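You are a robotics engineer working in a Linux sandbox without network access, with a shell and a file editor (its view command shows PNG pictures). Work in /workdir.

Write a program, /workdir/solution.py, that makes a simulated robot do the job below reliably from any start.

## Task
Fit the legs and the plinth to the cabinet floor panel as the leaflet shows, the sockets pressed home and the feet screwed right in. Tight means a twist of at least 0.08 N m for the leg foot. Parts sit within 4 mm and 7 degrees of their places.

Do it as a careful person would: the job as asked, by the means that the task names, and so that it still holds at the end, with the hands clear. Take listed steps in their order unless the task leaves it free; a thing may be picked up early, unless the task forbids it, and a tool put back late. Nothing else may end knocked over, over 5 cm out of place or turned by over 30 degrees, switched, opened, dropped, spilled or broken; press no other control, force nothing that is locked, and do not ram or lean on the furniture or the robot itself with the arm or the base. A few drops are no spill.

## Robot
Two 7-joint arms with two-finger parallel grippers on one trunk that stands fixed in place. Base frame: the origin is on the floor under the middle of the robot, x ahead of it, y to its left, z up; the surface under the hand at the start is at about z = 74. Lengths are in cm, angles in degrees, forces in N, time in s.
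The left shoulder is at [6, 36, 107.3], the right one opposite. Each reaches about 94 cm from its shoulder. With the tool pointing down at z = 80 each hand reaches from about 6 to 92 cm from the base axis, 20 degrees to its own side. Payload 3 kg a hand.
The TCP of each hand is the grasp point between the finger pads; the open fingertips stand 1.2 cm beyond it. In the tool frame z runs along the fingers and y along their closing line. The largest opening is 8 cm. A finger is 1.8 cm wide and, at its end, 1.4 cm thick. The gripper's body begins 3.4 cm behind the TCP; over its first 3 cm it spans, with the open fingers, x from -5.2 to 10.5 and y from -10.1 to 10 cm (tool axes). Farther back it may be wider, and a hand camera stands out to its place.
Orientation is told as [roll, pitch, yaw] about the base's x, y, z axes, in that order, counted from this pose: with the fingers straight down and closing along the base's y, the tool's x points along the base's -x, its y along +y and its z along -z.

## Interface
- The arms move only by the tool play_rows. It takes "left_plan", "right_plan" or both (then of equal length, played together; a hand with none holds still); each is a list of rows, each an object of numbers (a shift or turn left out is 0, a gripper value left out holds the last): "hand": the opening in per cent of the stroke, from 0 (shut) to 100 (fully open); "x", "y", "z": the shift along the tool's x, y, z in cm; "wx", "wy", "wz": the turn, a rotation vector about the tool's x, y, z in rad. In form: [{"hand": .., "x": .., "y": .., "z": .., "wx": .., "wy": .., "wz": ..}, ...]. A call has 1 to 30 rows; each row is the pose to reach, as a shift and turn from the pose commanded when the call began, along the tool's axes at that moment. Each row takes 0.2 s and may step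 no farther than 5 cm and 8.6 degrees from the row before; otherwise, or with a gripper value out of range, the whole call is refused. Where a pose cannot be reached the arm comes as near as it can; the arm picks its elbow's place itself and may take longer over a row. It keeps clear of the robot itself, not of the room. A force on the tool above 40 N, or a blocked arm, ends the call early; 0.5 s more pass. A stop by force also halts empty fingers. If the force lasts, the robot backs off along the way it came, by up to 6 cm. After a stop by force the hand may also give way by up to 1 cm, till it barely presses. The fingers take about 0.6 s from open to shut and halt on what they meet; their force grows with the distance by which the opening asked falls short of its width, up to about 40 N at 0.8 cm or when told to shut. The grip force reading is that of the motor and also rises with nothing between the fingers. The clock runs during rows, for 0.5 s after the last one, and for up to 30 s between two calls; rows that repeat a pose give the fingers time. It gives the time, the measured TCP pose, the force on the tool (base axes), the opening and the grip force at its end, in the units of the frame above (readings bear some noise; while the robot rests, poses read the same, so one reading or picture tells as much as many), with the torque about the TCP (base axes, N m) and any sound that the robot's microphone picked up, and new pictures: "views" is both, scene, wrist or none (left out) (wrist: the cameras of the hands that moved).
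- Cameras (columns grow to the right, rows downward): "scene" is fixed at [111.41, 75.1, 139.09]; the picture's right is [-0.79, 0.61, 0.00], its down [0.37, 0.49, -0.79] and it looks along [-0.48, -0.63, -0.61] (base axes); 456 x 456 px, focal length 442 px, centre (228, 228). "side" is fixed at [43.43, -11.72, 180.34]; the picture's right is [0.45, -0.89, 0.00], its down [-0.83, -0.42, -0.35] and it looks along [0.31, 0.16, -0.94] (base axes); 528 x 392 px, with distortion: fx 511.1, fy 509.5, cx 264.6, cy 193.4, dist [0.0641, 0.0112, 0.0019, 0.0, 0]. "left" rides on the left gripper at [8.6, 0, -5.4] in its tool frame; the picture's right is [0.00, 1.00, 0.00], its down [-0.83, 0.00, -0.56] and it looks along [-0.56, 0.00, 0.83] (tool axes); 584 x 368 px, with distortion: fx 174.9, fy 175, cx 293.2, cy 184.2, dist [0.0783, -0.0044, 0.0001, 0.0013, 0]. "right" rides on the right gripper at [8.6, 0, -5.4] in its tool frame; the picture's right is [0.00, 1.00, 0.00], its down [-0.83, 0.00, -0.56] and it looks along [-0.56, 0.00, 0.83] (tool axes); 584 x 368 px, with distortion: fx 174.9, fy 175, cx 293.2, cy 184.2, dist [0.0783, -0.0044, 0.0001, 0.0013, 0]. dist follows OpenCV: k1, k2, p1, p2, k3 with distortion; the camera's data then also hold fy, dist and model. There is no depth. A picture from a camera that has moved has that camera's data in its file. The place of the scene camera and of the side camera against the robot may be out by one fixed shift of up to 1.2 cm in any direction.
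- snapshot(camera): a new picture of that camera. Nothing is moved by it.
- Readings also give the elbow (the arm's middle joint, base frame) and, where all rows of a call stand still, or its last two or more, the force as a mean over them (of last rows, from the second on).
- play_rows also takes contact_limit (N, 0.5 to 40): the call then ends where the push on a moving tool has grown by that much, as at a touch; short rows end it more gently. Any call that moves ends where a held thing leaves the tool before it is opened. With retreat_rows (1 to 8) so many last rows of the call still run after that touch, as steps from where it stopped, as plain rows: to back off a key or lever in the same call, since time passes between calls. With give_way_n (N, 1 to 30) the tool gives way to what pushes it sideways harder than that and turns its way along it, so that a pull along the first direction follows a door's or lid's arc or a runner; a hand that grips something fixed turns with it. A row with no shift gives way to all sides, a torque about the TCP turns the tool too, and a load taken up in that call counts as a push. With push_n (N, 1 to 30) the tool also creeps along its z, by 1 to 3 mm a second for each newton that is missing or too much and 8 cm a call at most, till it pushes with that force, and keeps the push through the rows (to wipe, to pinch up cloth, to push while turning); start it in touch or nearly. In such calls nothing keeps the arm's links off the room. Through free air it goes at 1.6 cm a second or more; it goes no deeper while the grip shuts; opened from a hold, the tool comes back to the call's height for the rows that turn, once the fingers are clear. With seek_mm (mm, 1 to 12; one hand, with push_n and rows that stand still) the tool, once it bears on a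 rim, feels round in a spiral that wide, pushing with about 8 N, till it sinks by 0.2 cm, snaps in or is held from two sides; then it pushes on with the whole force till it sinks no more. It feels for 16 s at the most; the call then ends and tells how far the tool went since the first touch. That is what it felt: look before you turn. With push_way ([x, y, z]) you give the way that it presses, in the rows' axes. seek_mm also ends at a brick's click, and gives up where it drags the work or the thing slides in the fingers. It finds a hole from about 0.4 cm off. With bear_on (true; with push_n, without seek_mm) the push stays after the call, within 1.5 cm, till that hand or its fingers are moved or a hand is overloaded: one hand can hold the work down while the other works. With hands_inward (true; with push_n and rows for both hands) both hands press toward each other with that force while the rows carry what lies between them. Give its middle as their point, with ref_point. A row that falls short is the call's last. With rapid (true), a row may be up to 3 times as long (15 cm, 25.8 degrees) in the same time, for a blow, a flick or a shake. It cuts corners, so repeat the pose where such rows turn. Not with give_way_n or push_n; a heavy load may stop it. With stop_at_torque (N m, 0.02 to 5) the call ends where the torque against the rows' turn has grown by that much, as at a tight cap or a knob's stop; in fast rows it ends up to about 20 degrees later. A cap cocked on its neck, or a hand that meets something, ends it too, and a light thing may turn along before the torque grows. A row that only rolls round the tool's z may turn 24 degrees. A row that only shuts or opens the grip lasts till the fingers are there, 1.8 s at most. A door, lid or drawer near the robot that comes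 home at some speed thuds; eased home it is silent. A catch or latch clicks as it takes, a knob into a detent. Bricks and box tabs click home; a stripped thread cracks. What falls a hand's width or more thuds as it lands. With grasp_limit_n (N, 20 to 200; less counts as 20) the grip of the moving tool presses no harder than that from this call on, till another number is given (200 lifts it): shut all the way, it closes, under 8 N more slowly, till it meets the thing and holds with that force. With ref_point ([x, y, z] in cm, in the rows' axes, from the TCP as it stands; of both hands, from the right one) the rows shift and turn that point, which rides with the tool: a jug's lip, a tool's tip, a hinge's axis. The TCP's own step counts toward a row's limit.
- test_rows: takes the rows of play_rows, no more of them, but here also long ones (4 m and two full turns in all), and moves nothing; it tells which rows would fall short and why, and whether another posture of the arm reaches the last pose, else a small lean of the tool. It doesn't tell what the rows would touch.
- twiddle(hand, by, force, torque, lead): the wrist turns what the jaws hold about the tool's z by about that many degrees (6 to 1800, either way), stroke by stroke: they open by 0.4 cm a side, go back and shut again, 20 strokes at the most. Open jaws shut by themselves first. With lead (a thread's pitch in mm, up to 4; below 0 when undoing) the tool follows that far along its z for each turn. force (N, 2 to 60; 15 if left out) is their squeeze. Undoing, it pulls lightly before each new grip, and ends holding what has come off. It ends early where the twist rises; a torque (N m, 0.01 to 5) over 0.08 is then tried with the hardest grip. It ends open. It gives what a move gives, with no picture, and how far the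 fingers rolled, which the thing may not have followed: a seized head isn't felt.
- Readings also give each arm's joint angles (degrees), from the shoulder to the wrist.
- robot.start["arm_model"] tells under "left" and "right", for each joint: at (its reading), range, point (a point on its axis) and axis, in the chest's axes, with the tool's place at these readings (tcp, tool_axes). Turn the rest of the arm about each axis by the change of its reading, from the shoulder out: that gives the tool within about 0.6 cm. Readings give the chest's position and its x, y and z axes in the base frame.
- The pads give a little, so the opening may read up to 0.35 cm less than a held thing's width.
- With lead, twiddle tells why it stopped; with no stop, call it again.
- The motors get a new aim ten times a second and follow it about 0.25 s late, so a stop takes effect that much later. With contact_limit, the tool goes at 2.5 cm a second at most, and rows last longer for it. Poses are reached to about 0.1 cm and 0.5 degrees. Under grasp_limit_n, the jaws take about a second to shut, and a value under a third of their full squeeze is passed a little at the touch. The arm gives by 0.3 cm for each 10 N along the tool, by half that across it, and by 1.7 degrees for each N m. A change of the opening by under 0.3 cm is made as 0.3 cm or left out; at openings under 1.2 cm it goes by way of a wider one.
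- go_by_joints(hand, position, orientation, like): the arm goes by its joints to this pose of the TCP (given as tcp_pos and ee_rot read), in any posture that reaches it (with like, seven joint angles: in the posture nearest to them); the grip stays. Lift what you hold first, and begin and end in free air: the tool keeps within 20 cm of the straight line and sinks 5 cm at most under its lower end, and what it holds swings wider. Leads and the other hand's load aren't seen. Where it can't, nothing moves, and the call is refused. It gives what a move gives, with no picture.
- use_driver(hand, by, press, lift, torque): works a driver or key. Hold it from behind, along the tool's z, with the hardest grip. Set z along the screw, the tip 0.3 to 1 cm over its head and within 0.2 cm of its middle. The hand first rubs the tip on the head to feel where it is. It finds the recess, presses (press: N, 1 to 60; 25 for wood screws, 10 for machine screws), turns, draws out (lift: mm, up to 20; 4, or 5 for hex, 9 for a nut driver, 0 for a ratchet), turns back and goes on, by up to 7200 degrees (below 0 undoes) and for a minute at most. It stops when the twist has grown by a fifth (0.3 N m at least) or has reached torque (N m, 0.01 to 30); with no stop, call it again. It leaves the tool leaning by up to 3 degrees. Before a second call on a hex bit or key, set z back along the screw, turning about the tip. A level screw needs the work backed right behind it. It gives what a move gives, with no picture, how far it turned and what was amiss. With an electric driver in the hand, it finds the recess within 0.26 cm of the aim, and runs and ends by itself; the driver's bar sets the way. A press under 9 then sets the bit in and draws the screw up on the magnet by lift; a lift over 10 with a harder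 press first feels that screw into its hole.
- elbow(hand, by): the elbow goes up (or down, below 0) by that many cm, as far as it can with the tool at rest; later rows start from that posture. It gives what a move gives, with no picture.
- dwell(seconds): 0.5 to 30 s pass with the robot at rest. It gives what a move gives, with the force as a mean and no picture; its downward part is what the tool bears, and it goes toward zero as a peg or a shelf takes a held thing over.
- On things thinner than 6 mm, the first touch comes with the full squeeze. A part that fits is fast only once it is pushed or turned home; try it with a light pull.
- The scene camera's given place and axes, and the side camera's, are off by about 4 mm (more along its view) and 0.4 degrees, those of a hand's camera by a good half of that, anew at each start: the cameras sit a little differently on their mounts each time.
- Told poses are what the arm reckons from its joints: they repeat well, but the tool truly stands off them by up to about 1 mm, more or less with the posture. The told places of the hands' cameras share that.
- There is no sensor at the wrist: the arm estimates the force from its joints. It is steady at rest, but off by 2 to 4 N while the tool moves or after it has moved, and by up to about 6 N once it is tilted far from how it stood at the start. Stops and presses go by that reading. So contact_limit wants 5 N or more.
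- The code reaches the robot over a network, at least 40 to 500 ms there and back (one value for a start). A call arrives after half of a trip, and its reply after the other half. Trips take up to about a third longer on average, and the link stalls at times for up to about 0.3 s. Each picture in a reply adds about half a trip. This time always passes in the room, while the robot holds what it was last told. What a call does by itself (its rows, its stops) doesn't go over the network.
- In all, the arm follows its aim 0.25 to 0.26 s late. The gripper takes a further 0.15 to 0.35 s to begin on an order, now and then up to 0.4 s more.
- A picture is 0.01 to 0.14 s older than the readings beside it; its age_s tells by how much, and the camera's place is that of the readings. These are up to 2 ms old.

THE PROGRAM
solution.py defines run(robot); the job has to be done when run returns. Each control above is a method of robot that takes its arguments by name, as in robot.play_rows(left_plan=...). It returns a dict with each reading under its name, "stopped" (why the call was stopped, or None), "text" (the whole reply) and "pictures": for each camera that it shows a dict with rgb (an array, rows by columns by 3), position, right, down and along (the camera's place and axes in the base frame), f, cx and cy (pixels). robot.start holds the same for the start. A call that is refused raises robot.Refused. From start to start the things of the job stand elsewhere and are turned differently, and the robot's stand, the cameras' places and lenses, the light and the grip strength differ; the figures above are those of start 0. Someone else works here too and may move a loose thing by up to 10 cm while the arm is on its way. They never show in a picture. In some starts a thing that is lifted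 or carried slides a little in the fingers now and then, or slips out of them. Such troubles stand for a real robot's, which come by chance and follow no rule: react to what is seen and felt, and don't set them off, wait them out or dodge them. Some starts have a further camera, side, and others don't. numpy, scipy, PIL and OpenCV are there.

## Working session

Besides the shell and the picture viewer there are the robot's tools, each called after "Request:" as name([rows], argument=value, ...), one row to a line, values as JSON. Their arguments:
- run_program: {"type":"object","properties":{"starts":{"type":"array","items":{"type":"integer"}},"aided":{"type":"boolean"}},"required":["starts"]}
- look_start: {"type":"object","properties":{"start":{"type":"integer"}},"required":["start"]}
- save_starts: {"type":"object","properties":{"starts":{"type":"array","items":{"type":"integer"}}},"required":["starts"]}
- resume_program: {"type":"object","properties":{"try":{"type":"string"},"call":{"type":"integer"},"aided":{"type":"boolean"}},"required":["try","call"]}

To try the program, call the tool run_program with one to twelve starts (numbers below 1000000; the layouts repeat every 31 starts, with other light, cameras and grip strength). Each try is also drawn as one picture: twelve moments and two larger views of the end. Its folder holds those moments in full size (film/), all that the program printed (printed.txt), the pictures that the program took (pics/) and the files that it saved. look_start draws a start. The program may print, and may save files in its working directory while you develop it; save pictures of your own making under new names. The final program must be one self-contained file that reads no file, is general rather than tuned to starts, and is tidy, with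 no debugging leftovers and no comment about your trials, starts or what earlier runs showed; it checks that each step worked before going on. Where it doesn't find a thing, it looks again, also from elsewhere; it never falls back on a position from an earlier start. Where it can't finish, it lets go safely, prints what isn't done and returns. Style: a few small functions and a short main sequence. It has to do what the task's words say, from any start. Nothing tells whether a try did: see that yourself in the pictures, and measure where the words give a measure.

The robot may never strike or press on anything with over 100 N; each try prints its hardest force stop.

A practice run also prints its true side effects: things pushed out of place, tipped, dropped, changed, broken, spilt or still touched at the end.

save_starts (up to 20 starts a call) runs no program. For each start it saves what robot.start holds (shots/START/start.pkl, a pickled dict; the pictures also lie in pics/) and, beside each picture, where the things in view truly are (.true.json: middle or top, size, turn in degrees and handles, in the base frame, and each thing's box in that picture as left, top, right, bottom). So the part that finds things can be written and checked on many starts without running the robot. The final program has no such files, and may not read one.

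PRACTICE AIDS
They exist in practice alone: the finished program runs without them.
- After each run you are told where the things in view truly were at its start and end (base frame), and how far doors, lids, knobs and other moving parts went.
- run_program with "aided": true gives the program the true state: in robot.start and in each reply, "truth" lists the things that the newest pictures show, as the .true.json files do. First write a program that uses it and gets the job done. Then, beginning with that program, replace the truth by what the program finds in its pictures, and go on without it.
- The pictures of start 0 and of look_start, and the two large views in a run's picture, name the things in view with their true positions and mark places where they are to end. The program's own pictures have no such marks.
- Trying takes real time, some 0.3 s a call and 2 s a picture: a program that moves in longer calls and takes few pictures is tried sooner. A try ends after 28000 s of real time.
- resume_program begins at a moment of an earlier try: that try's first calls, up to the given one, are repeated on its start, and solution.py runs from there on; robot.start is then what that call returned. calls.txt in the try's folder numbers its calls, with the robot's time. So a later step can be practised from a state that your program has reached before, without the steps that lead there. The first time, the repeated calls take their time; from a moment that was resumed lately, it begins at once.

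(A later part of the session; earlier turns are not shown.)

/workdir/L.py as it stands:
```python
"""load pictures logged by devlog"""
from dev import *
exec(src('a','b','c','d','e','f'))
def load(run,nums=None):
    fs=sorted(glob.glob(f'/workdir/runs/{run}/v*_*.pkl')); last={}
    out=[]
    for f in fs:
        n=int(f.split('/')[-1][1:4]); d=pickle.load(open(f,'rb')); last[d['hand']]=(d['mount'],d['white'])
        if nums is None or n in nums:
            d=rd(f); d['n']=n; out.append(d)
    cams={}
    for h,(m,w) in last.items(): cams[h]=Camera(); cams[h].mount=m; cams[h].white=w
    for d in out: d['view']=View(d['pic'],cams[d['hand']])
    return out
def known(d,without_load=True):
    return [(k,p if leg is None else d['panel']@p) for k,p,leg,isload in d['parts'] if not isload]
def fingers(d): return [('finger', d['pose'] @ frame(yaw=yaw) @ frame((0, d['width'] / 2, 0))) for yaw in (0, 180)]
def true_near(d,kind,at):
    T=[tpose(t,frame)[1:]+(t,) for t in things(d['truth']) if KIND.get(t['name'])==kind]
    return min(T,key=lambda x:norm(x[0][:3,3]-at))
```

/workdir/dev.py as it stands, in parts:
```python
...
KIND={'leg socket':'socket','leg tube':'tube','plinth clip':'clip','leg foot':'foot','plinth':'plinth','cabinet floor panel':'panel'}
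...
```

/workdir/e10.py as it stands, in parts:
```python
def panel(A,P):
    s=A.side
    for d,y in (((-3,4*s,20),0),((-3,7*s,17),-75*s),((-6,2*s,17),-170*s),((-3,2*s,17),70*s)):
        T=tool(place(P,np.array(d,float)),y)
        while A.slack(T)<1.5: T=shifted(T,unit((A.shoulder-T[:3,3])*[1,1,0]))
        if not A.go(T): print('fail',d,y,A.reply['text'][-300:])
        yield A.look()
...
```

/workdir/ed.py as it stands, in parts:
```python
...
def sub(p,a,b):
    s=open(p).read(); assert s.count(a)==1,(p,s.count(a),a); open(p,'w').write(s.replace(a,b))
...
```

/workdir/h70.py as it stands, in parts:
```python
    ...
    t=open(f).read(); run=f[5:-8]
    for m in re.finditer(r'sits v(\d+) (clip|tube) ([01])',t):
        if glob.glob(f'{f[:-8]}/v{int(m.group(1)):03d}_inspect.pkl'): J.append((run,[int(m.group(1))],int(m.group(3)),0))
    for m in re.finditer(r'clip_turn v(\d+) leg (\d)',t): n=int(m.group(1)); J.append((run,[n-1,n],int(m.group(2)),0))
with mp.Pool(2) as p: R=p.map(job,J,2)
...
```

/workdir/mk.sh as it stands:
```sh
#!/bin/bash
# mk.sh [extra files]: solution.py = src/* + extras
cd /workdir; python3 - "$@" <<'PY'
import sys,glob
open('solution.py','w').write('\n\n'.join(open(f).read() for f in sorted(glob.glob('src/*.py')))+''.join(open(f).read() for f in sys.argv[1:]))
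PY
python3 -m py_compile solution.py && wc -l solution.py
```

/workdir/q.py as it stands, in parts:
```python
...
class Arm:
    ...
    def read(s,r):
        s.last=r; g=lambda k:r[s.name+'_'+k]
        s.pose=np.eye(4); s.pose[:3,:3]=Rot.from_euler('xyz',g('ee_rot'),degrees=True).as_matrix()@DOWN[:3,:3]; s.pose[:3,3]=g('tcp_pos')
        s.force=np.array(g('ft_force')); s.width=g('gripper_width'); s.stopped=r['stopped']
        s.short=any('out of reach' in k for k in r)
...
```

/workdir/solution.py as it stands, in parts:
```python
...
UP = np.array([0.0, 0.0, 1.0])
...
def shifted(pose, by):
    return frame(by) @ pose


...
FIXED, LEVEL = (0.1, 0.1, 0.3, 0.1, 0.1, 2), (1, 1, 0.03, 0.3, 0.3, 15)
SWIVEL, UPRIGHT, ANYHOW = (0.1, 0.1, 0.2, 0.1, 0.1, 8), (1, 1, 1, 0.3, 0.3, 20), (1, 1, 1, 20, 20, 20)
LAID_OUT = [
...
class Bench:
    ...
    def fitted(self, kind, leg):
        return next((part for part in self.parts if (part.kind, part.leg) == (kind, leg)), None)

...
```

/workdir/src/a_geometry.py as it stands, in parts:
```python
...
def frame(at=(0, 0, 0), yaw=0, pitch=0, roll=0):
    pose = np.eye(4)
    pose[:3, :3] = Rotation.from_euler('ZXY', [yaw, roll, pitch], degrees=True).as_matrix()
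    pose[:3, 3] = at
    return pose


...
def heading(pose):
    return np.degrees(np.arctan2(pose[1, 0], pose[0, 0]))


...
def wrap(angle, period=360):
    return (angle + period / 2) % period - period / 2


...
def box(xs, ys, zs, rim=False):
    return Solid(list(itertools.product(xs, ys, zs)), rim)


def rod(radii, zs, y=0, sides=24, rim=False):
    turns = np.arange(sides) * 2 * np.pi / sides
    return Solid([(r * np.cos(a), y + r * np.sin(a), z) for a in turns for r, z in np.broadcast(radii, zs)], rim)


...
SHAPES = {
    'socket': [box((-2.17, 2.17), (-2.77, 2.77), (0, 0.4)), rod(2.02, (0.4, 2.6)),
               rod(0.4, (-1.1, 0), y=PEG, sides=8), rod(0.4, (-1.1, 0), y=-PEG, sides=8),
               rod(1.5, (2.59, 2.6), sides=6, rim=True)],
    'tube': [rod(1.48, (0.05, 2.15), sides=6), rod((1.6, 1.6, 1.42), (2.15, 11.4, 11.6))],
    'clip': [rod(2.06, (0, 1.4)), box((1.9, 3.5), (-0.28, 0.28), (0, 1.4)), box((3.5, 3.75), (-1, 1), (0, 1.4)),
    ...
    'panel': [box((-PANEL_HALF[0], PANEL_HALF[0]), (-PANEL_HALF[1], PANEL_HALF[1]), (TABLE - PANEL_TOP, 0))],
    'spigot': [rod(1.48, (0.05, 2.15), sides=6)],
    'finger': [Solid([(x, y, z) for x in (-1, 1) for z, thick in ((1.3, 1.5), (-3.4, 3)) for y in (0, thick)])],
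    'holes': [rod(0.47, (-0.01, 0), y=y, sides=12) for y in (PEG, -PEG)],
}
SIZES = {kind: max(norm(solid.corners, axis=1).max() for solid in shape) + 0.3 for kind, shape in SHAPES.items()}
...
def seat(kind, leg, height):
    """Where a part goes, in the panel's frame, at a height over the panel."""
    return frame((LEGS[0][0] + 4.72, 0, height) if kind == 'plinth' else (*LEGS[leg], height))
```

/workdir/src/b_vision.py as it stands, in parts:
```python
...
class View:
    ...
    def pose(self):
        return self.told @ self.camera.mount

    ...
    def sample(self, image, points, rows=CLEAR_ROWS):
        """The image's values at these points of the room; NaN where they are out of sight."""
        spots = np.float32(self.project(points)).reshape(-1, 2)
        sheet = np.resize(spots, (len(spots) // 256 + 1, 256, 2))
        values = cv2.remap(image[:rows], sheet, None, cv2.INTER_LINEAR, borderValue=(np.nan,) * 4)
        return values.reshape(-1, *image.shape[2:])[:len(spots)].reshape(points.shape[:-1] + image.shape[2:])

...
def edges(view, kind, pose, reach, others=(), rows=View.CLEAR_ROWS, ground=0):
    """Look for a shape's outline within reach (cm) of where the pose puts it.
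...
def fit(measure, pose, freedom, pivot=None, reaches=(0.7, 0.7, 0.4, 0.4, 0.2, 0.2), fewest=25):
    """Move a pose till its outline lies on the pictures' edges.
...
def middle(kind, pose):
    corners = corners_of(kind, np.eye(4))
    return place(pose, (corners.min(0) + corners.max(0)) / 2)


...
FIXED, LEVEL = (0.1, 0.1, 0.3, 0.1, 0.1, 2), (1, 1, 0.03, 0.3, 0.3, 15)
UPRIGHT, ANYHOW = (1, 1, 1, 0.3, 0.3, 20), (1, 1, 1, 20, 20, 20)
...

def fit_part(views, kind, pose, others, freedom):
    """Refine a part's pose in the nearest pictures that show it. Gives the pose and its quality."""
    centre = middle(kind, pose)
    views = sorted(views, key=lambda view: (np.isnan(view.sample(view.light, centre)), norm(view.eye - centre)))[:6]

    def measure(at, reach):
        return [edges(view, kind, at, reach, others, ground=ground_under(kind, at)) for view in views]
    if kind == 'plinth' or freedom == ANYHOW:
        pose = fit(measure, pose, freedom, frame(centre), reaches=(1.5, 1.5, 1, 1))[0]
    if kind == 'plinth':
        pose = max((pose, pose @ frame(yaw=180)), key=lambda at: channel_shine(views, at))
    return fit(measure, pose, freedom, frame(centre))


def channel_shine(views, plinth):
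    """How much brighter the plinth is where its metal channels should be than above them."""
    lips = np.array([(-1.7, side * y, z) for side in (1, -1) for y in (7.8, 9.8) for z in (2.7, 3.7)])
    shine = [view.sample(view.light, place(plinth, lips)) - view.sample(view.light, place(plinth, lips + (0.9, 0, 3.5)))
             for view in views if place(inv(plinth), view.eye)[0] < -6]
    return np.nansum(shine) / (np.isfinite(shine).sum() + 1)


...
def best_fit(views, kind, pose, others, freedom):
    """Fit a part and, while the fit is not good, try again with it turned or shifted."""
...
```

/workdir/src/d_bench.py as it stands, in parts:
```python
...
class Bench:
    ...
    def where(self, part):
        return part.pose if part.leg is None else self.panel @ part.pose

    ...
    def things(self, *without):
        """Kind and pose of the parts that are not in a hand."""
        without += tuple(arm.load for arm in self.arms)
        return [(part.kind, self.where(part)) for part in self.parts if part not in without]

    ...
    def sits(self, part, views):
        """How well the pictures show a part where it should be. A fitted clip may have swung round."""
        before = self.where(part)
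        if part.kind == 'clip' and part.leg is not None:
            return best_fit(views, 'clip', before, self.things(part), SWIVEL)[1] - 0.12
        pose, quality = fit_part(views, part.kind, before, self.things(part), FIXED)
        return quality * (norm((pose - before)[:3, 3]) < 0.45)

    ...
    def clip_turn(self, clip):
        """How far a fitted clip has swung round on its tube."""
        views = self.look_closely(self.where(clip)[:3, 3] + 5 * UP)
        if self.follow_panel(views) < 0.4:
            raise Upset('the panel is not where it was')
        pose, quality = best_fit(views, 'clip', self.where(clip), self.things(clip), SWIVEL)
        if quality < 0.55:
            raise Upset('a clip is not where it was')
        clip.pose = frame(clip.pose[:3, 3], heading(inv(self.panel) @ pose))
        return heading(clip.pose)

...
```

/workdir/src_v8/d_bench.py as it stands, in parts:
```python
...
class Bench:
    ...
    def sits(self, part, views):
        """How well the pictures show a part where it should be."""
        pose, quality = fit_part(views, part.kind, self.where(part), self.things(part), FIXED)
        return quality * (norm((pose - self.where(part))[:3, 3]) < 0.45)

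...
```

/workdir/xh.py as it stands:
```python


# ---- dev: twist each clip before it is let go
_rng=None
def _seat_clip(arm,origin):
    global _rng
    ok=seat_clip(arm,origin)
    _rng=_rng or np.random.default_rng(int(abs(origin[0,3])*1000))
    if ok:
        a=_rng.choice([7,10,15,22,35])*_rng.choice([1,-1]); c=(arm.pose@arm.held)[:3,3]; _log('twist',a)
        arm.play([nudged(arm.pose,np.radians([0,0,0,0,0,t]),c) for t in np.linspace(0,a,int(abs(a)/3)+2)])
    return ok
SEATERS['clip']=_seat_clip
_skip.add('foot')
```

View /workdir/o.png

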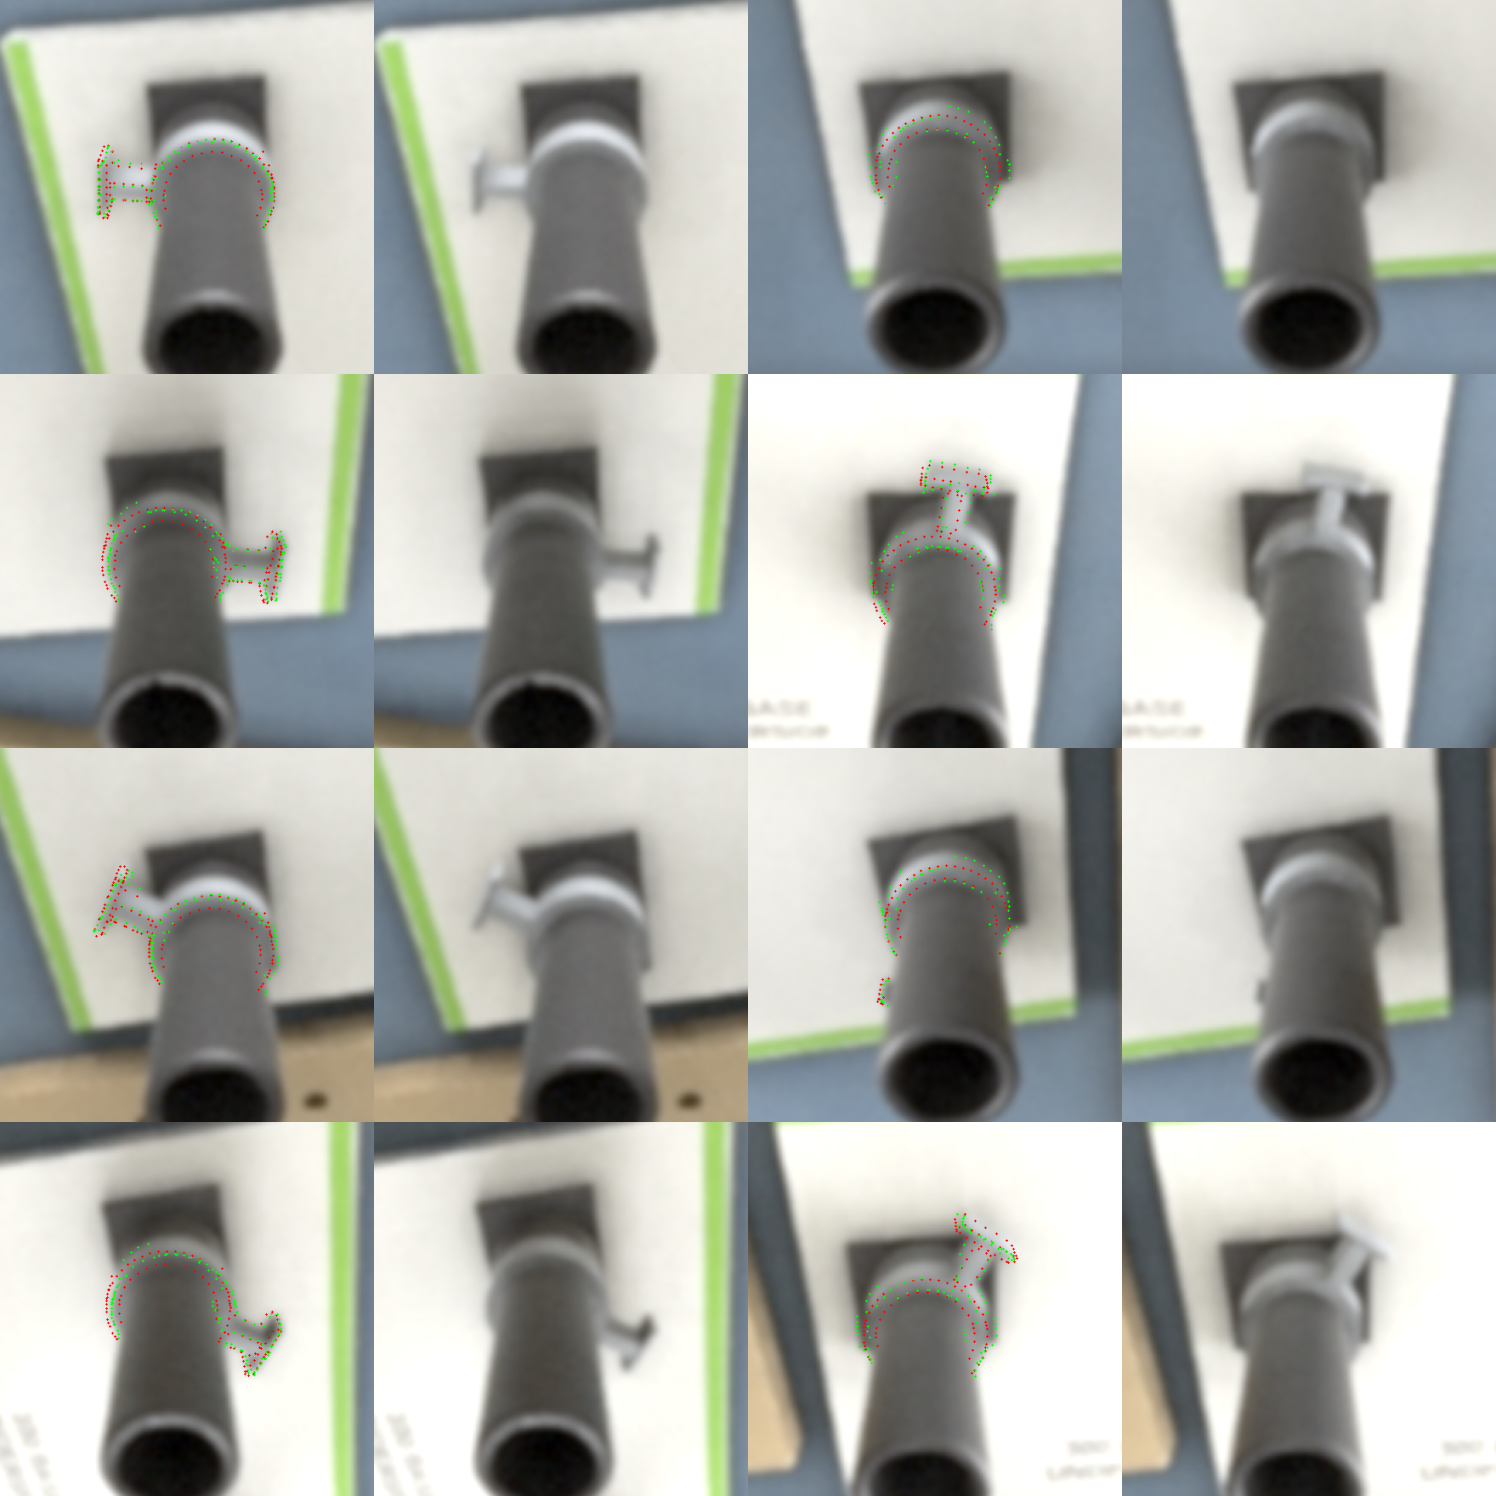

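```bash
cd /workdir; export OMP_NUM_THREADS=1; cat > h72.py <<'E'
"""quality of a fitted clip's fit where it is there and where it is not: whole clip vs tab"""
from L import *
import multiprocessing as mp,re
SW=(.1,.1,.2,.1,.1,8)
SHAPES['tab']=[SHAPES['clip'][i] for i in (1,2)]; SIZES['tab']=SIZES['clip']
SHAPES['tabr']=[SHAPES['clip'][i] for i in (1,2,5,6)]; SIZES['tabr']=SIZES['clip']
SHAPES['ring']=SHAPES['clip'][:1]; SIZES['ring']=SIZES['clip']
def tabfit(V,P,O,shape):
    c=middle('clip',P)
    V=sorted(V,key=lambda view: (np.isnan(view.sample(view.light,c)), norm(view.eye-c)))[:6]
    def measure(at,reach): return [edges(v,shape,at,reach,O+[('ring',at.copy())]) for v in V]
    R=[fit(measure,P@frame(yaw=y),(.08,.08,.1,.1,.1,8)) for y in range(-60,61,12)]
    return max(R,key=lambda r:r[1])
def job(x):
    run,ns,leg,tag=x; ds=load(run,ns); d=ds[-1]; V=[q['view'] for q in ds]; nxt=load(run,[ns[-1]+1]); panel=nxt[0]['panel'] if nxt else d['panel']
    P=panel@seat('clip',leg,2.6); O=[(k,p if l is None else panel@p) for k,p,l,ld in d['parts'] if not(k=='clip' and l==leg) and not ld]
    C=[t for q in ds for t in things(q['truth']) if KIND.get(t['name'])=='clip' and norm(t['centre']-P[:3,3])<2]
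    true=wrap(C[0]['yaw']+90-heading(panel)) if C else np.nan
    p,q=best_fit(V,'clip',P,O,SW); out=[]
    for p,q in [(p,q),tabfit(V,P,O,'tab'),tabfit(V,P,O,'tabr')]: out+=[round(float(q),2),round(wrap(heading(p)-heading(panel)-np.nan_to_num(true)),1)]
    return run,ns[-1],tag,bool(C),round(true,1),round(float(fit_part(V,'clip',P,O,FIXED)[1]),2),*out
J=[]
for f in sorted(glob.glob('runs/03[5-9]*/log.txt')+glob.glob('runs/040*/log.txt')):
    t=open(f).read(); run=f[5:-8]
    for m in re.finditer(r'sits v(\d+) (clip|tube) ([01])',t):
        n=int(m.group(1))
        if glob.glob(f'{f[:-8]}/v{n:03d}_inspect.pkl'): J.append((run,[n],int(m.group(3)),'one'))
        elif m.group(2)=='tube' and all(glob.glob(f'{f[:-8]}/v{k:03d}_look_from.pkl') for k in range(n-11,n+1)): J.append((run,list(range(n-11,n+1)),int(m.group(3)),'stock'))
    if run>'039':
      for m in re.finditer(r'clip_turn v(\d+) leg (\d)',t): n=int(m.group(1)); J.append((run,list(range(n-3,n+1)),int(m.group(2)),'close'))
print(len(J))
with mp.Pool(2) as p: R=p.map(job,J,2)
pickle.dump(R,open('h72.pkl','wb'))
for tag in ('one','close','stock'):
  for there in (0,1):
    S=[r for r in R if r[3]==there and r[2]==tag]
    if S:
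      print(tag,'there',there,len(S),'fixed',np.percentile([r[5] for r in S],[0,10,50,90,100]))
      for i,nm in ((6,'whole'),(8,'tab'),(10,'tabr')): print('    ',nm,np.percentile([r[i] for r in S],[0,10,50,90,100]),'yaw err',np.percentile([abs(r[i+1]) for r in S],[50,90,100]))
E
time python3 h72.py
```

```text
420
one there 0 95 fixed [0.19 0.27 0.33 0.39 0.44]
     whole [0.18 0.36 0.46 0.51 0.56] yaw err [20.7  53.84 97.1 ]
     tab [0.2  0.2  0.2  0.24 0.3 ] yaw err [34.4  49.78 62.6 ]
     tabr [0.28 0.28 0.38 0.45 0.52] yaw err [21.8 48.  60.2]
one there 1 67 fixed [0.42 0.52 0.65 0.82 0.86]
     whole [0.63 0.72 0.8  0.86 0.9 ] yaw err [ 75.  107.3 118. ]
     tab [0.28 0.62 0.86 0.96 1.  ] yaw err [0.7  1.44 4.2 ]
     tabr [0.51 0.63 0.76 0.86 0.89] yaw err [ 0.5  1.4 12.3]
close there 1 70 fixed [0.41 0.45 0.56 0.68 0.72]
     whole [0.53 0.58 0.66 0.73 0.82] yaw err [  0.5   48.82 125.7 ]
     tab [0.51 0.6  0.81 0.89 0.98] yaw err [  0.6   10.06 113.9 ]
     tabr [0.46 0.52 0.68 0.76 0.85] yaw err [ 0.5   6.28 27.3 ]
stock there 0 103 fixed [0.26 0.3  0.33 0.35 0.39]
     whole [0.31 0.33 0.35 0.37 0.4 ] yaw err [ 46.   145.96 148.9 ]
     tab [0.19 0.22 0.28 0.32 0.39] yaw err [49.6 62.2 64.2]
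     tabr [0.21 0.23 0.27 0.31 0.41] yaw err [49.9 63.2 64.5]
stock there 1 85 fixed [0.39 0.41 0.55 0.62 0.64]
     whole [0.47 0.5  0.56 0.62 0.66] yaw err [0.8  4.26 8.8 ]
     tab [0.49 0.62 0.74 0.86 0.92] yaw err [0.8  1.96 4.8 ]
     tabr [0.5  0.55 0.65 0.73 0.77] yaw err [0.6  1.56 2.8 ]
real	5m36.771s
user	10m56.390s
sys	0m9.815s
```

```bash
cd /workdir; python3 -c "
import pickle
R=pickle.load(open('h72.pkl','rb'))
for r in R:
    if r[3] and (r[2]=='close' and max(abs(r[7]),abs(r[9]),abs(r[11]))>2.5 or r[8]<.6): print(*r)
"
```

```text
036_start405 203 one True -0.5 0.69 0.71 -1.0 0.28 -1.4 0.51 12.3
038_start420 127 stock True -22.2 0.42 0.5 0.9 0.56 0.4 0.54 0.4
038_start420 163 stock True -22.2 0.41 0.51 1.4 0.55 0.4 0.52 -0.3
038_start420 271 stock True -22.2 0.41 0.5 1.8 0.49 -0.9 0.51 -1.2
038_start420 307 stock True -22.2 0.42 0.49 -8.6 0.56 -0.7 0.5 -1.4
038_start424 109 one True 22.4 0.6 0.79 84.1 0.45 0.6 0.54 0.4
038_start432 73 one True 36.3 0.6 0.84 74.6 0.56 0.1 0.59 0.2
039_start420 73 one True 8.3 0.57 0.73 86.6 0.4 -4.2 0.58 -0.3
039_start420 75 close True -49.5 0.44 0.6 125.7 0.63 -0.6 0.59 -0.4
039_start420 80 close True -49.5 0.44 0.53 97.6 0.77 -0.1 0.63 -0.3
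039_start420 82 close True -49.5 0.45 0.56 123.8 0.64 113.9 0.46 27.3
039_start420 84 close True -22.5 0.6 0.6 25.5 0.69 87.1 0.51 1.2
039_start420 86 close True 8.4 0.53 0.69 -1.2 0.81 -2.6 0.71 -0.7
039_start420 88 close True 8.4 0.61 0.61 -5.2 0.6 1.2 0.59 -5.9
039_start421 77 close True -35.2 0.58 0.67 109.6 0.55 26.1 0.5 26.5
039_start421 79 close True -9.2 0.72 0.72 9.3 0.63 9.4 0.6 9.7
039_start421 81 close True 9.7 0.67 0.7 57.0 0.98 0.2 0.85 0.3
039_start424 89 close True 8.6 0.59 0.62 -8.0 0.65 0.5 0.55 1.1
039_start425 113 close True -14.5 0.7 0.7 15.5 0.62 16.0 0.55 16.3
039_start427 82 close True -21.5 0.62 0.63 21.5 0.57 21.3 0.52 0.2
039_start427 86 close True 13.5 0.57 0.63 -0.4 0.6 -16.6 0.56 -1.0
039_start430 135 close True 54.2 0.52 0.72 32.5 0.76 1.8 0.51 -1.2
039_start430 140 close True 54.0 0.52 0.62 -9.4 0.82 -1.5 0.68 -1.7
039_start430 145 close True 53.2 0.5 0.6 -20.3 0.82 -0.9 0.68 -0.7
039_start430 159 close True 53.2 0.51 0.66 -4.8 0.78 3.2 0.64 -0.5
039_start430 173 close True 53.2 0.52 0.69 48.8 0.85 -0.5 0.66 -0.1
039_start430 187 close True 53.3 0.53 0.71 49.0 0.8 0.1 0.6 -0.4
039_start430 189 close True 53.2 0.51 0.67 9.0 0.58 -1.3 0.47 -16.3
039_start430 191 close True 29.3 0.6 0.63 -12.2 0.51 -26.5 0.51 -26.4
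039_start430 195 close True -34.7 0.5 0.59 -70.8 0.57 -0.7 0.51 24.6
039_start430 197 close True -9.7 0.66 0.65 9.5 0.65 9.3 0.6 0.0
040_start434 65 one True -34.2 0.51 0.74 -77.4 0.56 -0.9 0.68 -0.3
040_start434 139 stock True -34.9 0.42 0.52 1.0 0.59 -0.2 0.53 -0.1
040_start434 159 stock True -34.8 0.4 0.5 0.4 0.59 -0.8 0.54 -0.6
040_start434 179 stock True -34.9 0.4 0.49 0.9 0.49 -0.0 0.5 0.0
040_start434 73 close True -34.3 0.41 0.59 0.6 0.57 -0.8 0.59 -0.9
```

```bash
cd /workdir; export OMP_NUM_THREADS=1; python3 -c "
import pickle,numpy as np
R=pickle.load(open('h72.pkl','rb'))
S=[r for r in R if r[0]>'040' and r[2]=='close']
print(len(S))
for i in (6,8,10): print(np.percentile([r[i] for r in S],[0,10,50,90,100]),np.percentile([abs(r[i+1]) for r in S],[50,90,100]))
"
cat > /tmp/e.py <<'E'
from ed import *
sub(g,"""    'spigot': [rod(1.48, (0.05, 2.15), sides=6)],
""","""    'spigot': [rod(1.48, (0.05, 2.15), sides=6)],
    'ring': [rod(2.06, (0, 1.4))],
    'tab': [box((1.9, 3.5), (-0.28, 0.28), (0, 1.4)), box((3.5, 3.75), (-1, 1), (0, 1.4))],
""")
sub(v,'''def fit_part(views, kind, pose, others, freedom):
    """Refine a part's pose in the nearest pictures that show it. Gives the pose and its quality."""
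    centre = middle(kind, pose)
    views = sorted(views, key=lambda view: (np.isnan(view.sample(view.light, centre)), norm(view.eye - centre)))[:6]
''','''def nearest(views, point):
    """The nearest few pictures that show a point."""
    return sorted(views, key=lambda view: (np.isnan(view.sample(view.light, point)), norm(view.eye - point)))[:6]


def fit_part(views, kind, pose, others, freedom):
    """Refine a part's pose. Gives the pose and its quality."""
    centre = middle(kind, pose)
    views = nearest(views, centre)
''')
sub(v,'''def channel_shine(views''','''def fit_tab(views, seated, others):
    """Find a clip on its tube, however it has swung round, by its tab: the ring hardly shows against the tube."""
    views, others = nearest(views, middle('clip', seated)), others + [('ring', seated)]

    def measure(at, reach):
        return [edges(view, 'tab', at, reach, others) for view in views]
    return max((fit(measure, seated @ frame(yaw=yaw), SWIVEL) for yaw in range(-60, 61, 12)), key=lambda found: found[1])


def channel_shine(views''')
sub(v,"SWIVEL, UPRIGHT, ANYHOW = (0.1, 0.1, 0.2, 0.1, 0.1, 8),","SWIVEL, UPRIGHT, ANYHOW = (0.08, 0.08, 0.1, 0.1, 0.1, 8),")
sub(d,'''        """How well the pictures show a part where it should be. A fitted clip may have swung round."""''','''        """How well the pictures show a part where it should be."""''')
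sub(d,'''            return best_fit(views, 'clip', before, self.things(part), SWIVEL)[1] - 0.12
''','''            return fit_tab(views, before, self.things(part))[1]
''')
sub(d,'''        pose, quality = best_fit(views, 'clip', self.where(clip), self.things(clip), SWIVEL)
        if quality < 0.55:''','''        pose, quality = fit_tab(views, self.where(clip), self.things(clip))
        if quality < 0.4:''')
E
cp /tmp/e.py e_.py; python3 e_.py; rm e_.py; cat ed.py
```

```text
34
[0.53  0.566 0.65  0.697 0.72 ] [0.3 0.6 0.9]
[0.57  0.733 0.83  0.89  0.91 ] [0.35 0.97 1.9 ]
[0.59  0.623 0.71  0.757 0.77 ] [0.4 0.9 1.5]
import re
def sub(p,a,b):
    s=open(p).read(); assert s.count(a)==1,(p,s.count(a),a); open(p,'w').write(s.replace(a,b))
def fn(p,name,new):
    """replace a whole function or method"""
    s=open(p).read(); m=re.search(rf'^( *)def {name}\(.*?(?=\n+^\1(?:def |@|class |[A-Za-z#])|\n+^(?:def |class |[A-Z#])|\n*\Z)',s,re.S|re.M); assert m,name
    if not new: s=s[:m.start()]+s[m.end():].lstrip('\n')
    else: s=s[:m.start()]+new.strip('\n')+s[m.end():]
    open(p,'w').write(s)
g,v,c,b,e,f=[f'/workdir/src/{n}.py' for n in('a_geometry','b_vision','c_arm','d_bench','e_plan','f_steps')]; d='/workdir/devlog.py'Traceback (most recent call last):
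  File "/workdir/e_.py", line 32, in <module>
    sub(d,'''        """How well the pictures show a part where it should be. A fitted clip may have swung round."""''','''        """How well the pictures show a part where it should be."""''')
    ~~~^^^^^^^^^^^^^^^^^^^^^^^^^^^^^^^^^^^^^^^^^^^^^^^^^^^^^^^^^^^^^^^^^^^^^^^^^^^^^^^^^^^^^^^^^^^^^^^^^^^^^^^^^^^^^^^^^^^^^^^^^^^^^^^^^^^^^^^^^^^^^^^^^^^^^^^^^^^^^^^^^^^^^^^^^^^^^^^^^^^^^^^^^^^
  File "/workdir/ed.py", line 3, in sub
    s=open(p).read(); assert s.count(a)==1,(p,s.count(a),a); open(p,'w').write(s.replace(a,b))
                             ^^^^^^^^^^^^^
AssertionError: ('/workdir/devlog.py', 0, '        """How well the pictures show a part where it should be. A fitted clip may have swung round."""')
```

```bash
cd /workdir; export OMP_NUM_THREADS=1; cat > e_.py <<'E'
from ed import *
sub(b,'''        """How well the pictures show a part where it should be. A fitted clip may have swung round."""''','''        """How well the pictures show a part where it should be."""''')
sub(b,'''            return best_fit(views, 'clip', before, self.things(part), SWIVEL)[1] - 0.12
''','''            return fit_tab(views, before, self.things(part))[1]
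''')
sub(b,'''        pose, quality = best_fit(views, 'clip', self.where(clip), self.things(clip), SWIVEL)
        if quality < 0.55:''','''        pose, quality = fit_tab(views, self.where(clip), self.things(clip))
        if quality < 0.4:''')
E
python3 e_.py; rm e_.py; ./mk.sh devlog.py xh.py; grep -n SWIVEL src/*.py
```

```text
1771 solution.py
src/b_vision.py:294:SWIVEL, UPRIGHT, ANYHOW = (0.08, 0.08, 0.1, 0.1, 0.1, 8), (1, 1, 1, 0.3, 0.3, 20), (1, 1, 1, 20, 20, 20)
src/b_vision.py:375:    return max((fit(measure, seated @ frame(yaw=yaw), SWIVEL) for yaw in range(-60, 61, 12)), key=lambda found: found[1])
```

Request:
run_program(starts=[434,433,435,436], aided=true)

```text
start 434: the program ran to its end; ended at 617 s after 363 calls; force stops 0; side effects: none; picture: runs/041_start434/film.png
truly, at the start (base frame, cm): cabinet floor panel middle [69.9, 10.8, 74.9], turned -86.0 degrees; leg tube middle [86.5, -13.9, 80.2], turned -100.0 degrees; leg tube middle [85.4, -19.8, 80.2], turned -100.0 degrees; leg tube middle [84.3, -25.7, 80.2], turned -100.0 degrees; leg tube middle [83.2, -31.6, 80.2], turned -100.0 degrees; plinth clip middle [81.3, 44.1, 77.1], turned -80.0 degrees; plinth clip middle [82.9, 35.3, 77.1], turned -80.0 degrees; plinth middle [72.7, 49.7, 83.6], turned 10.0 degrees; leg socket middle [64.7, 41.1, 77.1], turned -80.0 degrees; leg foot middle [67.5, -14.5, 76.1], turned -100.0 degrees; leg socket middle [66.3, 32.2, 77.1], turned -80.0 degrees; leg foot middle [68.9, -35.0, 75.8], turned -85.0 degrees; leg socket middle [72.5, 42.5, 77.1], turned -80.0 degrees; leg foot middle [76.4, -16.1, 76.1], turned -100.0 degrees; leg socket middle [74.2, 33.7, 77.1], turned -80.0 degrees; leg foot middle [65.7, -24.3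, 76.1], turned -123.0 degrees
truly, at the end (base frame, cm): cabinet floor panel middle [69.0, 11.6, 74.9], turned -86.0 degrees; leg tube middle [60.0, 2.1, 82.0], turned -85.0 degrees; leg tube middle [58.7, 19.6, 82.0], turned -85.0 degrees; leg tube middle [75.8, 20.9, 82.0], turned -86.0 degrees; leg tube middle [77.1, 3.3, 82.0], turned -87.0 degrees; plinth clip middle [76.6, 20.9, 79.1], turned -88.0 degrees; plinth clip middle [78.0, 3.5, 79.1], turned -84.0 degrees; plinth middle [72.7, 49.7, 83.6], turned 10.0 degrees; leg socket middle [75.8, 20.9, 76.6], turned -86.0 degrees; leg foot middle [67.5, -14.5, 76.1], turned -100.0 degrees; leg socket middle [60.0, 2.0, 76.6], turned -86.0 degrees; leg foot middle [68.9, -35.0, 75.8], turned -85.0 degrees; leg socket middle [77.1, 3.3, 76.5], turned 94.0 degrees; leg foot middle [76.4, -16.1, 76.1], turned -100.0 degrees; leg socket middle [58.7, 19.6, 76.5], turned -86.0 degrees; leg foot middle [65.7, -24.3, 76.1], turned -123.0 degrees
Stopping: test over.
Not done: 4 x foot, 1 x plinth.

start 433: the program ran to its end; ended at 624 s after 374 calls; force stops 0; side effects: none; picture: runs/041_start433/film.png
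truly, at the start (base frame, cm): cabinet floor panel middle [69.5, 9.1, 74.9], turned -90.0 degrees; leg tube middle [83.0, -11.5, 80.2], turned -90.0 degrees; leg tube middle [83.0, -17.5, 80.2], turned -90.0 degrees; leg tube middle [83.0, -23.5, 80.2], turned -90.0 degrees; leg tube middle [83.0, -29.5, 80.2], turned -90.0 degrees; plinth clip middle [76.6, 41.2, 77.1], turned -83.0 degrees; plinth clip middle [77.6, 32.3, 77.1], turned -83.0 degrees; plinth middle [68.4, 47.4, 83.6], turned 7.0 degrees; leg socket middle [59.8, 39.2, 77.1], turned -83.0 degrees; leg foot middle [64.5, -15.5, 76.1], turned -90.0 degrees; leg socket middle [60.9, 30.3, 77.1], turned -83.0 degrees; leg foot middle [64.4, -33.4, 75.8], turned -99.0 degrees; leg socket middle [67.8, 40.2, 77.1], turned -83.0 degrees; leg foot middle [73.5, -15.5, 76.1], turned -90.0 degrees; leg socket middle [68.8, 31.2, 77.1], turned -83.0 degrees; leg foot middle [73.5, -25.5, 76.1], turned -90.0 degrees
truly, at the end (base frame, cm): cabinet floor panel middle [67.6, 9.4, 74.9], turned -90.0 degrees; leg tube middle [57.9, 0.5, 82.0], turned -91.0 degrees; leg tube middle [75.0, 18.3, 82.0], turned -90.0 degrees; leg tube middle [75.1, 0.7, 82.0], turned -150.0 degrees; leg tube middle [57.8, 18.2, 82.0], turned -90.0 degrees; plinth clip middle [75.9, 18.4, 79.1], turned -88.0 degrees; plinth clip middle [75.9, 0.7, 79.1], turned -88.0 degrees; plinth middle [68.4, 47.4, 83.6], turned 7.0 degrees; leg socket middle [75.0, 18.3, 76.6], turned -90.0 degrees; leg foot middle [64.5, -15.5, 76.1], turned -90.0 degrees; leg socket middle [57.9, 0.6, 76.5], turned -90.0 degrees; leg foot middle [64.4, -33.4, 75.8], turned -99.0 degrees; leg socket middle [75.1, 0.7, 76.5], turned 90.0 degrees; leg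 foot middle [73.5, -15.5, 76.1], turned -90.0 degrees; leg socket middle [57.8, 18.2, 76.5], turned -90.0 degrees; leg foot middle [73.5, -25.5, 76.1], turned -90.0 degrees
Stopping: test over.
Not done: 4 x foot, 1 x plinth.

start 435: the program ran to its end; ended at 645 s after 351 calls; force stops 0; side effects: none; picture: runs/041_start435/film.png
truly, at the start (base frame, cm): cabinet floor panel middle [74.0, 13.0, 74.9], turned -90.0 degrees; leg tube middle [84.7, -4.6, 80.2], turned -88.0 degrees; leg tube middle [84.9, -10.6, 80.2], turned -88.0 degrees; leg tube middle [85.0, -16.6, 80.2], turned -88.0 degrees; leg tube middle [85.2, -22.6, 80.2], turned -88.0 degrees; plinth clip middle [81.1, 42.3, 77.1], turned -96.0 degrees; plinth clip middle [80.1, 33.4, 77.1], turned -96.0 degrees; plinth middle [74.5, 50.1, 83.6], turned -6.0 degrees; leg socket middle [64.3, 44.1, 77.1], turned -96.0 degrees; leg foot middle [66.3, -9.1, 76.1], turned -88.0 degrees; leg socket middle [63.4, 35.1, 77.1], turned -96.0 degrees; leg foot middle [66.6, -19.1, 76.1], turned -88.0 degrees; leg socket middle [72.3, 43.2, 77.1], turned -96.0 degrees; leg foot middle [75.3, -8.9, 76.1], turned -88.0 degrees; leg socket middle [71.3, 34.3, 77.1], turned -96.0 degrees; leg foot middle [65.9, -29.0, 75.8], turned -109.0 degrees
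truly, at the end (base frame, cm): cabinet floor panel middle [69.0, 13.4, 74.9], turned -89.0 degrees; leg tube middle [59.5, 4.4, 82.0], turned -29.0 degrees; leg tube middle [59.2, 22.0, 82.0], turned -91.0 degrees; leg tube middle [76.3, 22.3, 82.0], turned -89.0 degrees; leg tube middle [76.7, 4.8, 82.0], turned -88.0 degrees; plinth clip middle [77.2, 22.4, 79.1], turned -91.0 degrees; plinth clip middle [77.5, 4.7, 79.1], turned -91.0 degrees; plinth middle [74.5, 50.1, 83.6], turned -6.0 degrees; leg socket middle [76.4, 22.3, 76.5], turned -89.0 degrees; leg foot middle [66.3, -9.1, 76.1], turned -88.0 degrees; leg socket middle [59.5, 4.4, 76.6], turned -89.0 degrees; leg foot middle [66.6, -19.1, 76.1], turned -88.0 degrees; leg socket middle [76.7, 4.7, 76.5], turned 91.0 degrees; leg foot middle [75.3, -8.9, 76.1], turned -88.0 degrees; leg socket middle [59.2, 22.0, 76.5], turned -89.0 degrees; leg foot middle [65.9, -29.0, 75.8], turned -109.0 degrees
Stopping: test over.
Not done: 4 x foot, 1 x plinth.

start 436: the program ran to its end; ended at 633 s after 371 calls; force stops 0; side effects: none; picture: runs/041_start436/film.png
truly, at the start (base frame, cm): cabinet floor panel middle [72.1, 10.7, 74.9], turned -90.0 degrees; leg tube middle [86.2, -12.9, 80.2], turned -95.0 degrees; leg tube middle [85.7, -18.9, 80.2], turned -95.0 degrees; leg tube middle [85.2, -24.9, 80.2], turned -95.0 degrees; leg tube middle [84.7, -30.9, 80.2], turned -95.0 degrees; plinth clip middle [78.7, 41.0, 77.1], turned -94.0 degrees; plinth clip middle [78.1, 32.0, 77.1], turned -94.0 degrees; plinth middle [71.9, 48.6, 83.6], turned -4.0 degrees; leg socket middle [61.9, 42.2, 77.1], turned -94.0 degrees; leg foot middle [67.4, -15.5, 76.1], turned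 -95.0 degrees; leg socket middle [61.2, 33.2, 77.1], turned -94.0 degrees; leg foot middle [66.6, -25.4, 76.1], turned -95.0 degrees; leg socket middle [69.9, 41.6, 77.1], turned -94.0 degrees; leg foot middle [76.4, -16.2, 76.1], turned -95.0 degrees; leg socket middle [69.2, 32.6, 77.1], turned -94.0 degrees; leg foot middle [69.5, -35.7, 75.8], turned -169.0 degrees
truly, at the end (base frame, cm): cabinet floor panel middle [68.1, 11.3, 74.9], turned -89.0 degrees; leg tube middle [58.7, 2.3, 82.0], turned -88.0 degrees; leg tube middle [75.8, 2.6, 82.0], turned -89.0 degrees; leg tube middle [58.2, 19.8, 82.0], turned -28.0 degrees; leg tube middle [75.4, 20.2, 82.0], turned -89.0 degrees; plinth clip middle [76.3, 20.2, 79.1], turned -88.0 degrees; plinth clip middle [76.6, 2.6, 79.1], turned -89.0 degrees; plinth middle [71.9, 48.6, 83.6], turned -4.0 degrees; leg socket middle [75.4, 20.2, 76.5], turned -89.0 degrees; leg foot middle [67.4, -15.5, 76.1], turned -95.0 degrees; leg socket middle [58.6, 2.3, 76.6], turned -89.0 degrees; leg foot middle [66.6, -25.4, 76.1], turned -95.0 degrees; leg socket middle [75.8, 2.6, 76.6], turned 91.0 degrees; leg foot middle [76.4, -16.2, 76.1], turned -95.0 degrees; leg socket middle [58.2, 19.8, 76.5], turned -89.0 degrees; leg foot middle [69.5, -35.7, 75.8], turned -169.0 degrees
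Stopping: test over.
Not done: 4 x foot, 1 x plinth.
```

```bash
cd /workdir; cp -r src src_v9; awk 'length>120 {print FILENAME":"FNR": "length": "$0}' src/*.py; python3 -m pyflakes --version 2>/dev/null; python3 -m pycodestyle --version 2>/dev/null; ./mk.sh; grep -n -E "#|print" solution.py | grep -v -- "# ---" | cut -c1-170; for r in runs/041_*; do grep -E "clip_turn|UPSET|sits .* clip" $r/log.txt | cut -c1-100; done
```

```text
src/b_vision.py:375: 121:     return max((fit(measure, seated @ frame(yaw=yaw), SWIVEL) for yaw in range(-60, 61, 12)), key=lambda found: found[1])
src/b_vision.py:440: 123:     return [(kind, best_fit(views, kind, pose, known + [other[:2] for other in found if other[1] is not pose], freedom)[0])
src/c_arm.py:162: 121:     profile = (-5.2, -8.5), (-5.2, -4), (-3.7, -4), (4, -7), (5.5, -6.3), (7, -4.8), (8.9, -3.5), (10.5, -5.6), (9, -7.5)
src/f_steps.py:60: 124:         starts = [shifted(before, aside * jaws[:3, 0] - slid * UP) for aside in np.arange(-1, 1.1, 0.25) for slid in slides]
src/f_steps.py:126: 122:     tops = [bench.fitted('foot', leg) or bench.fitted('tube', leg) or bench.fitted('socket', leg) for leg in (2, 3, 0, 1)]
1672 solution.py
125:SAFE_LEVEL = 91.0  # no part stands higher
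127:LEGS = [(7.5, 8.8), (7.5, -8.8), (-9.7, 8.8), (-9.7, -8.8)]  # the first two at the green edge
130:# Each shape stands as it does when fitted, with its x toward the green edge.
151:# The kinds in the leaflet's order. legs: where they go, in turn; grip: the least and most width between
152:# the jaws; tips: the fingertips' height on the part; period: the turn after which it fits again; hover: how
153:# far over its entry it is held for a last look. Heights over the panel: entry, where it meets what takes
154:# it; release, where the hand lets go; home, where it ends.
186:    CLEAR_ROWS = 228  # the fingers stand below this row
201:        self.cues = np.dstack([self.light, 2 * abs(self.blue)])  # all round is lighter or more coloured than a part
464:# The ways a loose part can lie: its kind, its pose at heading 0, the headings that look different,
465:# and how far it may be off that pose.
476:FALLS = {  # how far a fallen part may have tipped over, and how it may be spun about its own axis
496:    inside &= points[..., 2] > (78 if kind == 'plinth' else ground_under(kind, pose))  # a plinth mirrors the tray
638:        self.load, self.held = None, None  # the part in the jaws, and its pose in the tool's frame
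639:        self.widths = (0, 0)  # between which the jaws stand while they hold it
641:        self.goal, self.mishaps = self.rest, []  # where the hand was last sent, and where steps went wrong
652:        self.wound = abs(reply[f'{self.name}_joint angles'][2]) > 75  # the elbow has drifted far aside
787:ROUNDS = ((72, 32, 105), (68, 24, 108), (76, 40, 104))  # where to look from: ahead, beside the panel, height
795:        self.handled = False  # a hand has been at it since it was last seen
808:        self.table = np.zeros(self.ground.shape, bool)  # where parts can lie
845:        for level in (TABLE, PANEL_TOP, TRAY_TOP)[:2 if part.kind == 'tube' else 3]:  # a tray's holes would tip a tube
940:        if quality < 0.75:  # work on a leg may have swung the panel round it
1092:HOVER = 6  # height over a grip from which the hand takes a look
1093:ROOM = 1.1  # how much wider than a part the jaws open
1094:TUBE_GRIP = 9.3 * UP  # where a lying tube is taken to stand it up
1295:    long = part.kind == 'plinth'  # only a picture from higher up shows both its ends
1308:    arm.must_go(shifted(goal, 4 * unit(UP - goal[2, 1] * goal[:3, 1])), step=1.2)  # square to the closing line
1346:    if quality < 0.75 and kind == 'socket':  # held by the corners of its boss, it may have twisted
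1375:        if kind == 'tube':  # so that the spigot does not show against the dark socket
1630:PATIENCE = 8  # how often one stage of the work may go wrong
1663:            print(f'Stopping: {trouble}.')
1666:            print(f'Trouble: {trouble}.')
1672:    print(f'Not done: {bench.undone()}.' if bench.undone() else 'The legs and the plinth are fitted.')
490s #303 sits v69 clip 1 q1.00 err[-0.01 -0.23  0.01] yaw-22.6 lean0.0/0
522s #323 sits v73 clip 0 q0.61 err[-0.03  0.37  0.01] yaw19.5 lean0.0/0
534s #331 clip_turn v77 leg 1 22.5 err[-0.06  0.12  0.01] yaw-0.0 lean0.0/0
564s #345 clip_turn v81 leg 1 0.5 err[0.1  0.12 0.01] yaw-1.0 lean0.0/0
583s #354 clip_turn v85 leg 0 -15.6 err[-0.06  0.06  0.02] yaw-0.1 lean0.0/0
612s #369 clip_turn v89 leg 0 2.5 err[-0.04  0.01  0.02] yaw0.9 lean0.0/0
469s #287 sits v65 clip 1 q0.91 err[ 0.18  0.08 -0.01] yaw7.0 lean0.0/0
503s #308 sits v69 clip 0 q0.56 err[ 0.11 -0.3  -0.01] yaw-18.9 lean0.0/0
515s #316 clip_turn v73 leg 1 -6.4 err[ 0.13 -0.01 -0.01] yaw0.7 lean0.0/0
556s #335 clip_turn v77 leg 1 1.7 err[ 0.12 -0.09 -0.01] yaw-0.3 lean0.0/0
575s #344 clip_turn v81 leg 0 19.9 err[ 0.16  0.01 -0.  ] yaw0.8 lean0.0/0
605s #358 clip_turn v85 leg 0 -3.2 err[ 0.24 -0.04 -0.  ] yaw-1.2 lean0.0/0
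491s #278 sits v69 clip 1 q0.88 err[ 0.06 -0.27 -0.01] yaw-9.9 lean0.0/0
534s #301 sits v73 clip 0 q0.89 err[ 0.07  0.33 -0.01] yaw23.3 lean0.0/0
548s #309 clip_turn v77 leg 1 10.2 err[ 0.   -0.09 -0.01] yaw0.3 lean0.0/0
580s #323 clip_turn v81 leg 1 -2.5 err[ 0.02 -0.08 -0.01] yaw-0.4 lean0.0/0
601s #332 clip_turn v85 leg 0 -23.8 err[ 0.02 -0.1  -0.  ] yaw-0.7 lean0.0/0
632s #346 clip_turn v89 leg 0 -1.6 err[-0.02 -0.17 -0.  ] yaw0.5 lean0.0/0
497s #302 sits v69 clip 1 q0.96 err[-0.14 -0.21  0.01] yaw-14.8 lean0.0/0
528s #321 sits v73 clip 0 q0.64 err[-0.08  0.01  0.01] yaw-6.5 lean0.0/0
542s #329 clip_turn v77 leg 1 14.9 err[-0.17  0.1   0.01] yaw0.2 lean0.0/0
573s #343 clip_turn v81 leg 1 -0.3 err[-0.03  0.08  0.01] yaw0.0 lean0.0/0
592s #352 clip_turn v85 leg 0 6.5 err[-0.11  0.04  0.01] yaw-0.2 lean0.0/0
621s #366 clip_turn v89 leg 0 0.3 err[-0.12  0.04  0.01] yaw-0.3 lean0.0/0
```

```bash
cd /workdir; cat > e_.py <<'E'
from ed import *
sub(v,'''    return max((fit(measure, seated @ frame(yaw=yaw), SWIVEL) for yaw in range(-60, 61, 12)), key=lambda found: found[1])
''','''    fits = [fit(measure, seated @ frame(yaw=yaw), SWIVEL) for yaw in range(-60, 61, 12)]
    return max(fits, key=lambda found: found[1])
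''')
sub(v,'''    return [(kind, best_fit(views, kind, pose, known + [other[:2] for other in found if other[1] is not pose], freedom)[0])
            for kind, pose, freedom in found]''','''    things = known + [thing[:2] for thing in found]
    return [(kind, best_fit(views, kind, pose, [other for other in things if other[1] is not pose], freedom)[0])
            for kind, pose, freedom in found]''')
sub(c,'''    profile = (-5.2, -8.5), (-5.2, -4), (-3.7, -4), (4, -7), (5.5, -6.3), (7, -4.8), (8.9, -3.5), (10.5, -5.6), (9, -7.5)
''','''    profile = [(-5.2, -8.5), (-5.2, -4), (-3.7, -4), (4, -7), (5.5, -6.3),
               (7, -4.8), (8.9, -3.5), (10.5, -5.6), (9, -7.5)]
''')
sub(f,'''        starts = [shifted(before, aside * jaws[:3, 0] - slid * UP) for aside in np.arange(-1, 1.1, 0.25) for slid in slides]
''','''        starts = [shifted(before, aside * jaws[:3, 0] - slid * UP)
                  for aside in np.arange(-1, 1.1, 0.25) for slid in slides]
''')
sub(f,'''    tops = [bench.fitted('foot', leg) or bench.fitted('tube', leg) or bench.fitted('socket', leg) for leg in (2, 3, 0, 1)]
''','''    tops = [bench.fitted('foot', leg) or bench.fitted('tube', leg) or bench.fitted('socket', leg)
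            for leg in (2, 3, 0, 1)]
''')
E
python3 e_.py; rm e_.py; ./mk.sh; awk 'length>120' solution.py; python3 - <<'E'
import ast,re
s=open('/workdir/solution.py').read(); t=ast.parse(s)
names=[n.name for n in ast.walk(t) if isinstance(n,(ast.FunctionDef,ast.ClassDef))]+[x.id for n in t.body if isinstance(n,ast.Assign) for tt in n.targets for x in ast.walk(tt) if isinstance(x,ast.Name)]
print([n for n in names if len(re.findall(rf'\b{n}\b',s))<2])
for m in ('contextlib','functools','itertools','Counter','namedtuple','ndimage','ConvexHull','siegelslopes'): print(m,len(re.findall(m,s)),end='; ')
print(sorted([(n.end_lineno-n.lineno+1,n.name) for n in ast.walk(t) if isinstance(n,ast.FunctionDef)])[-8:])
E
```

```text
1677 solution.py
['run']
contextlib 4; functools 3; itertools 12; Counter 3; namedtuple 3; ndimage 8; ConvexHull 2; siegelslopes 2; [(21, 'find_parts'), (23, 'seat_socket'), (23, 'spot_panel'), (24, 'find_panel'), (25, 'calibrate'), (29, 'check_load'), (29, 'line_up'), (34, 'edges')]
```

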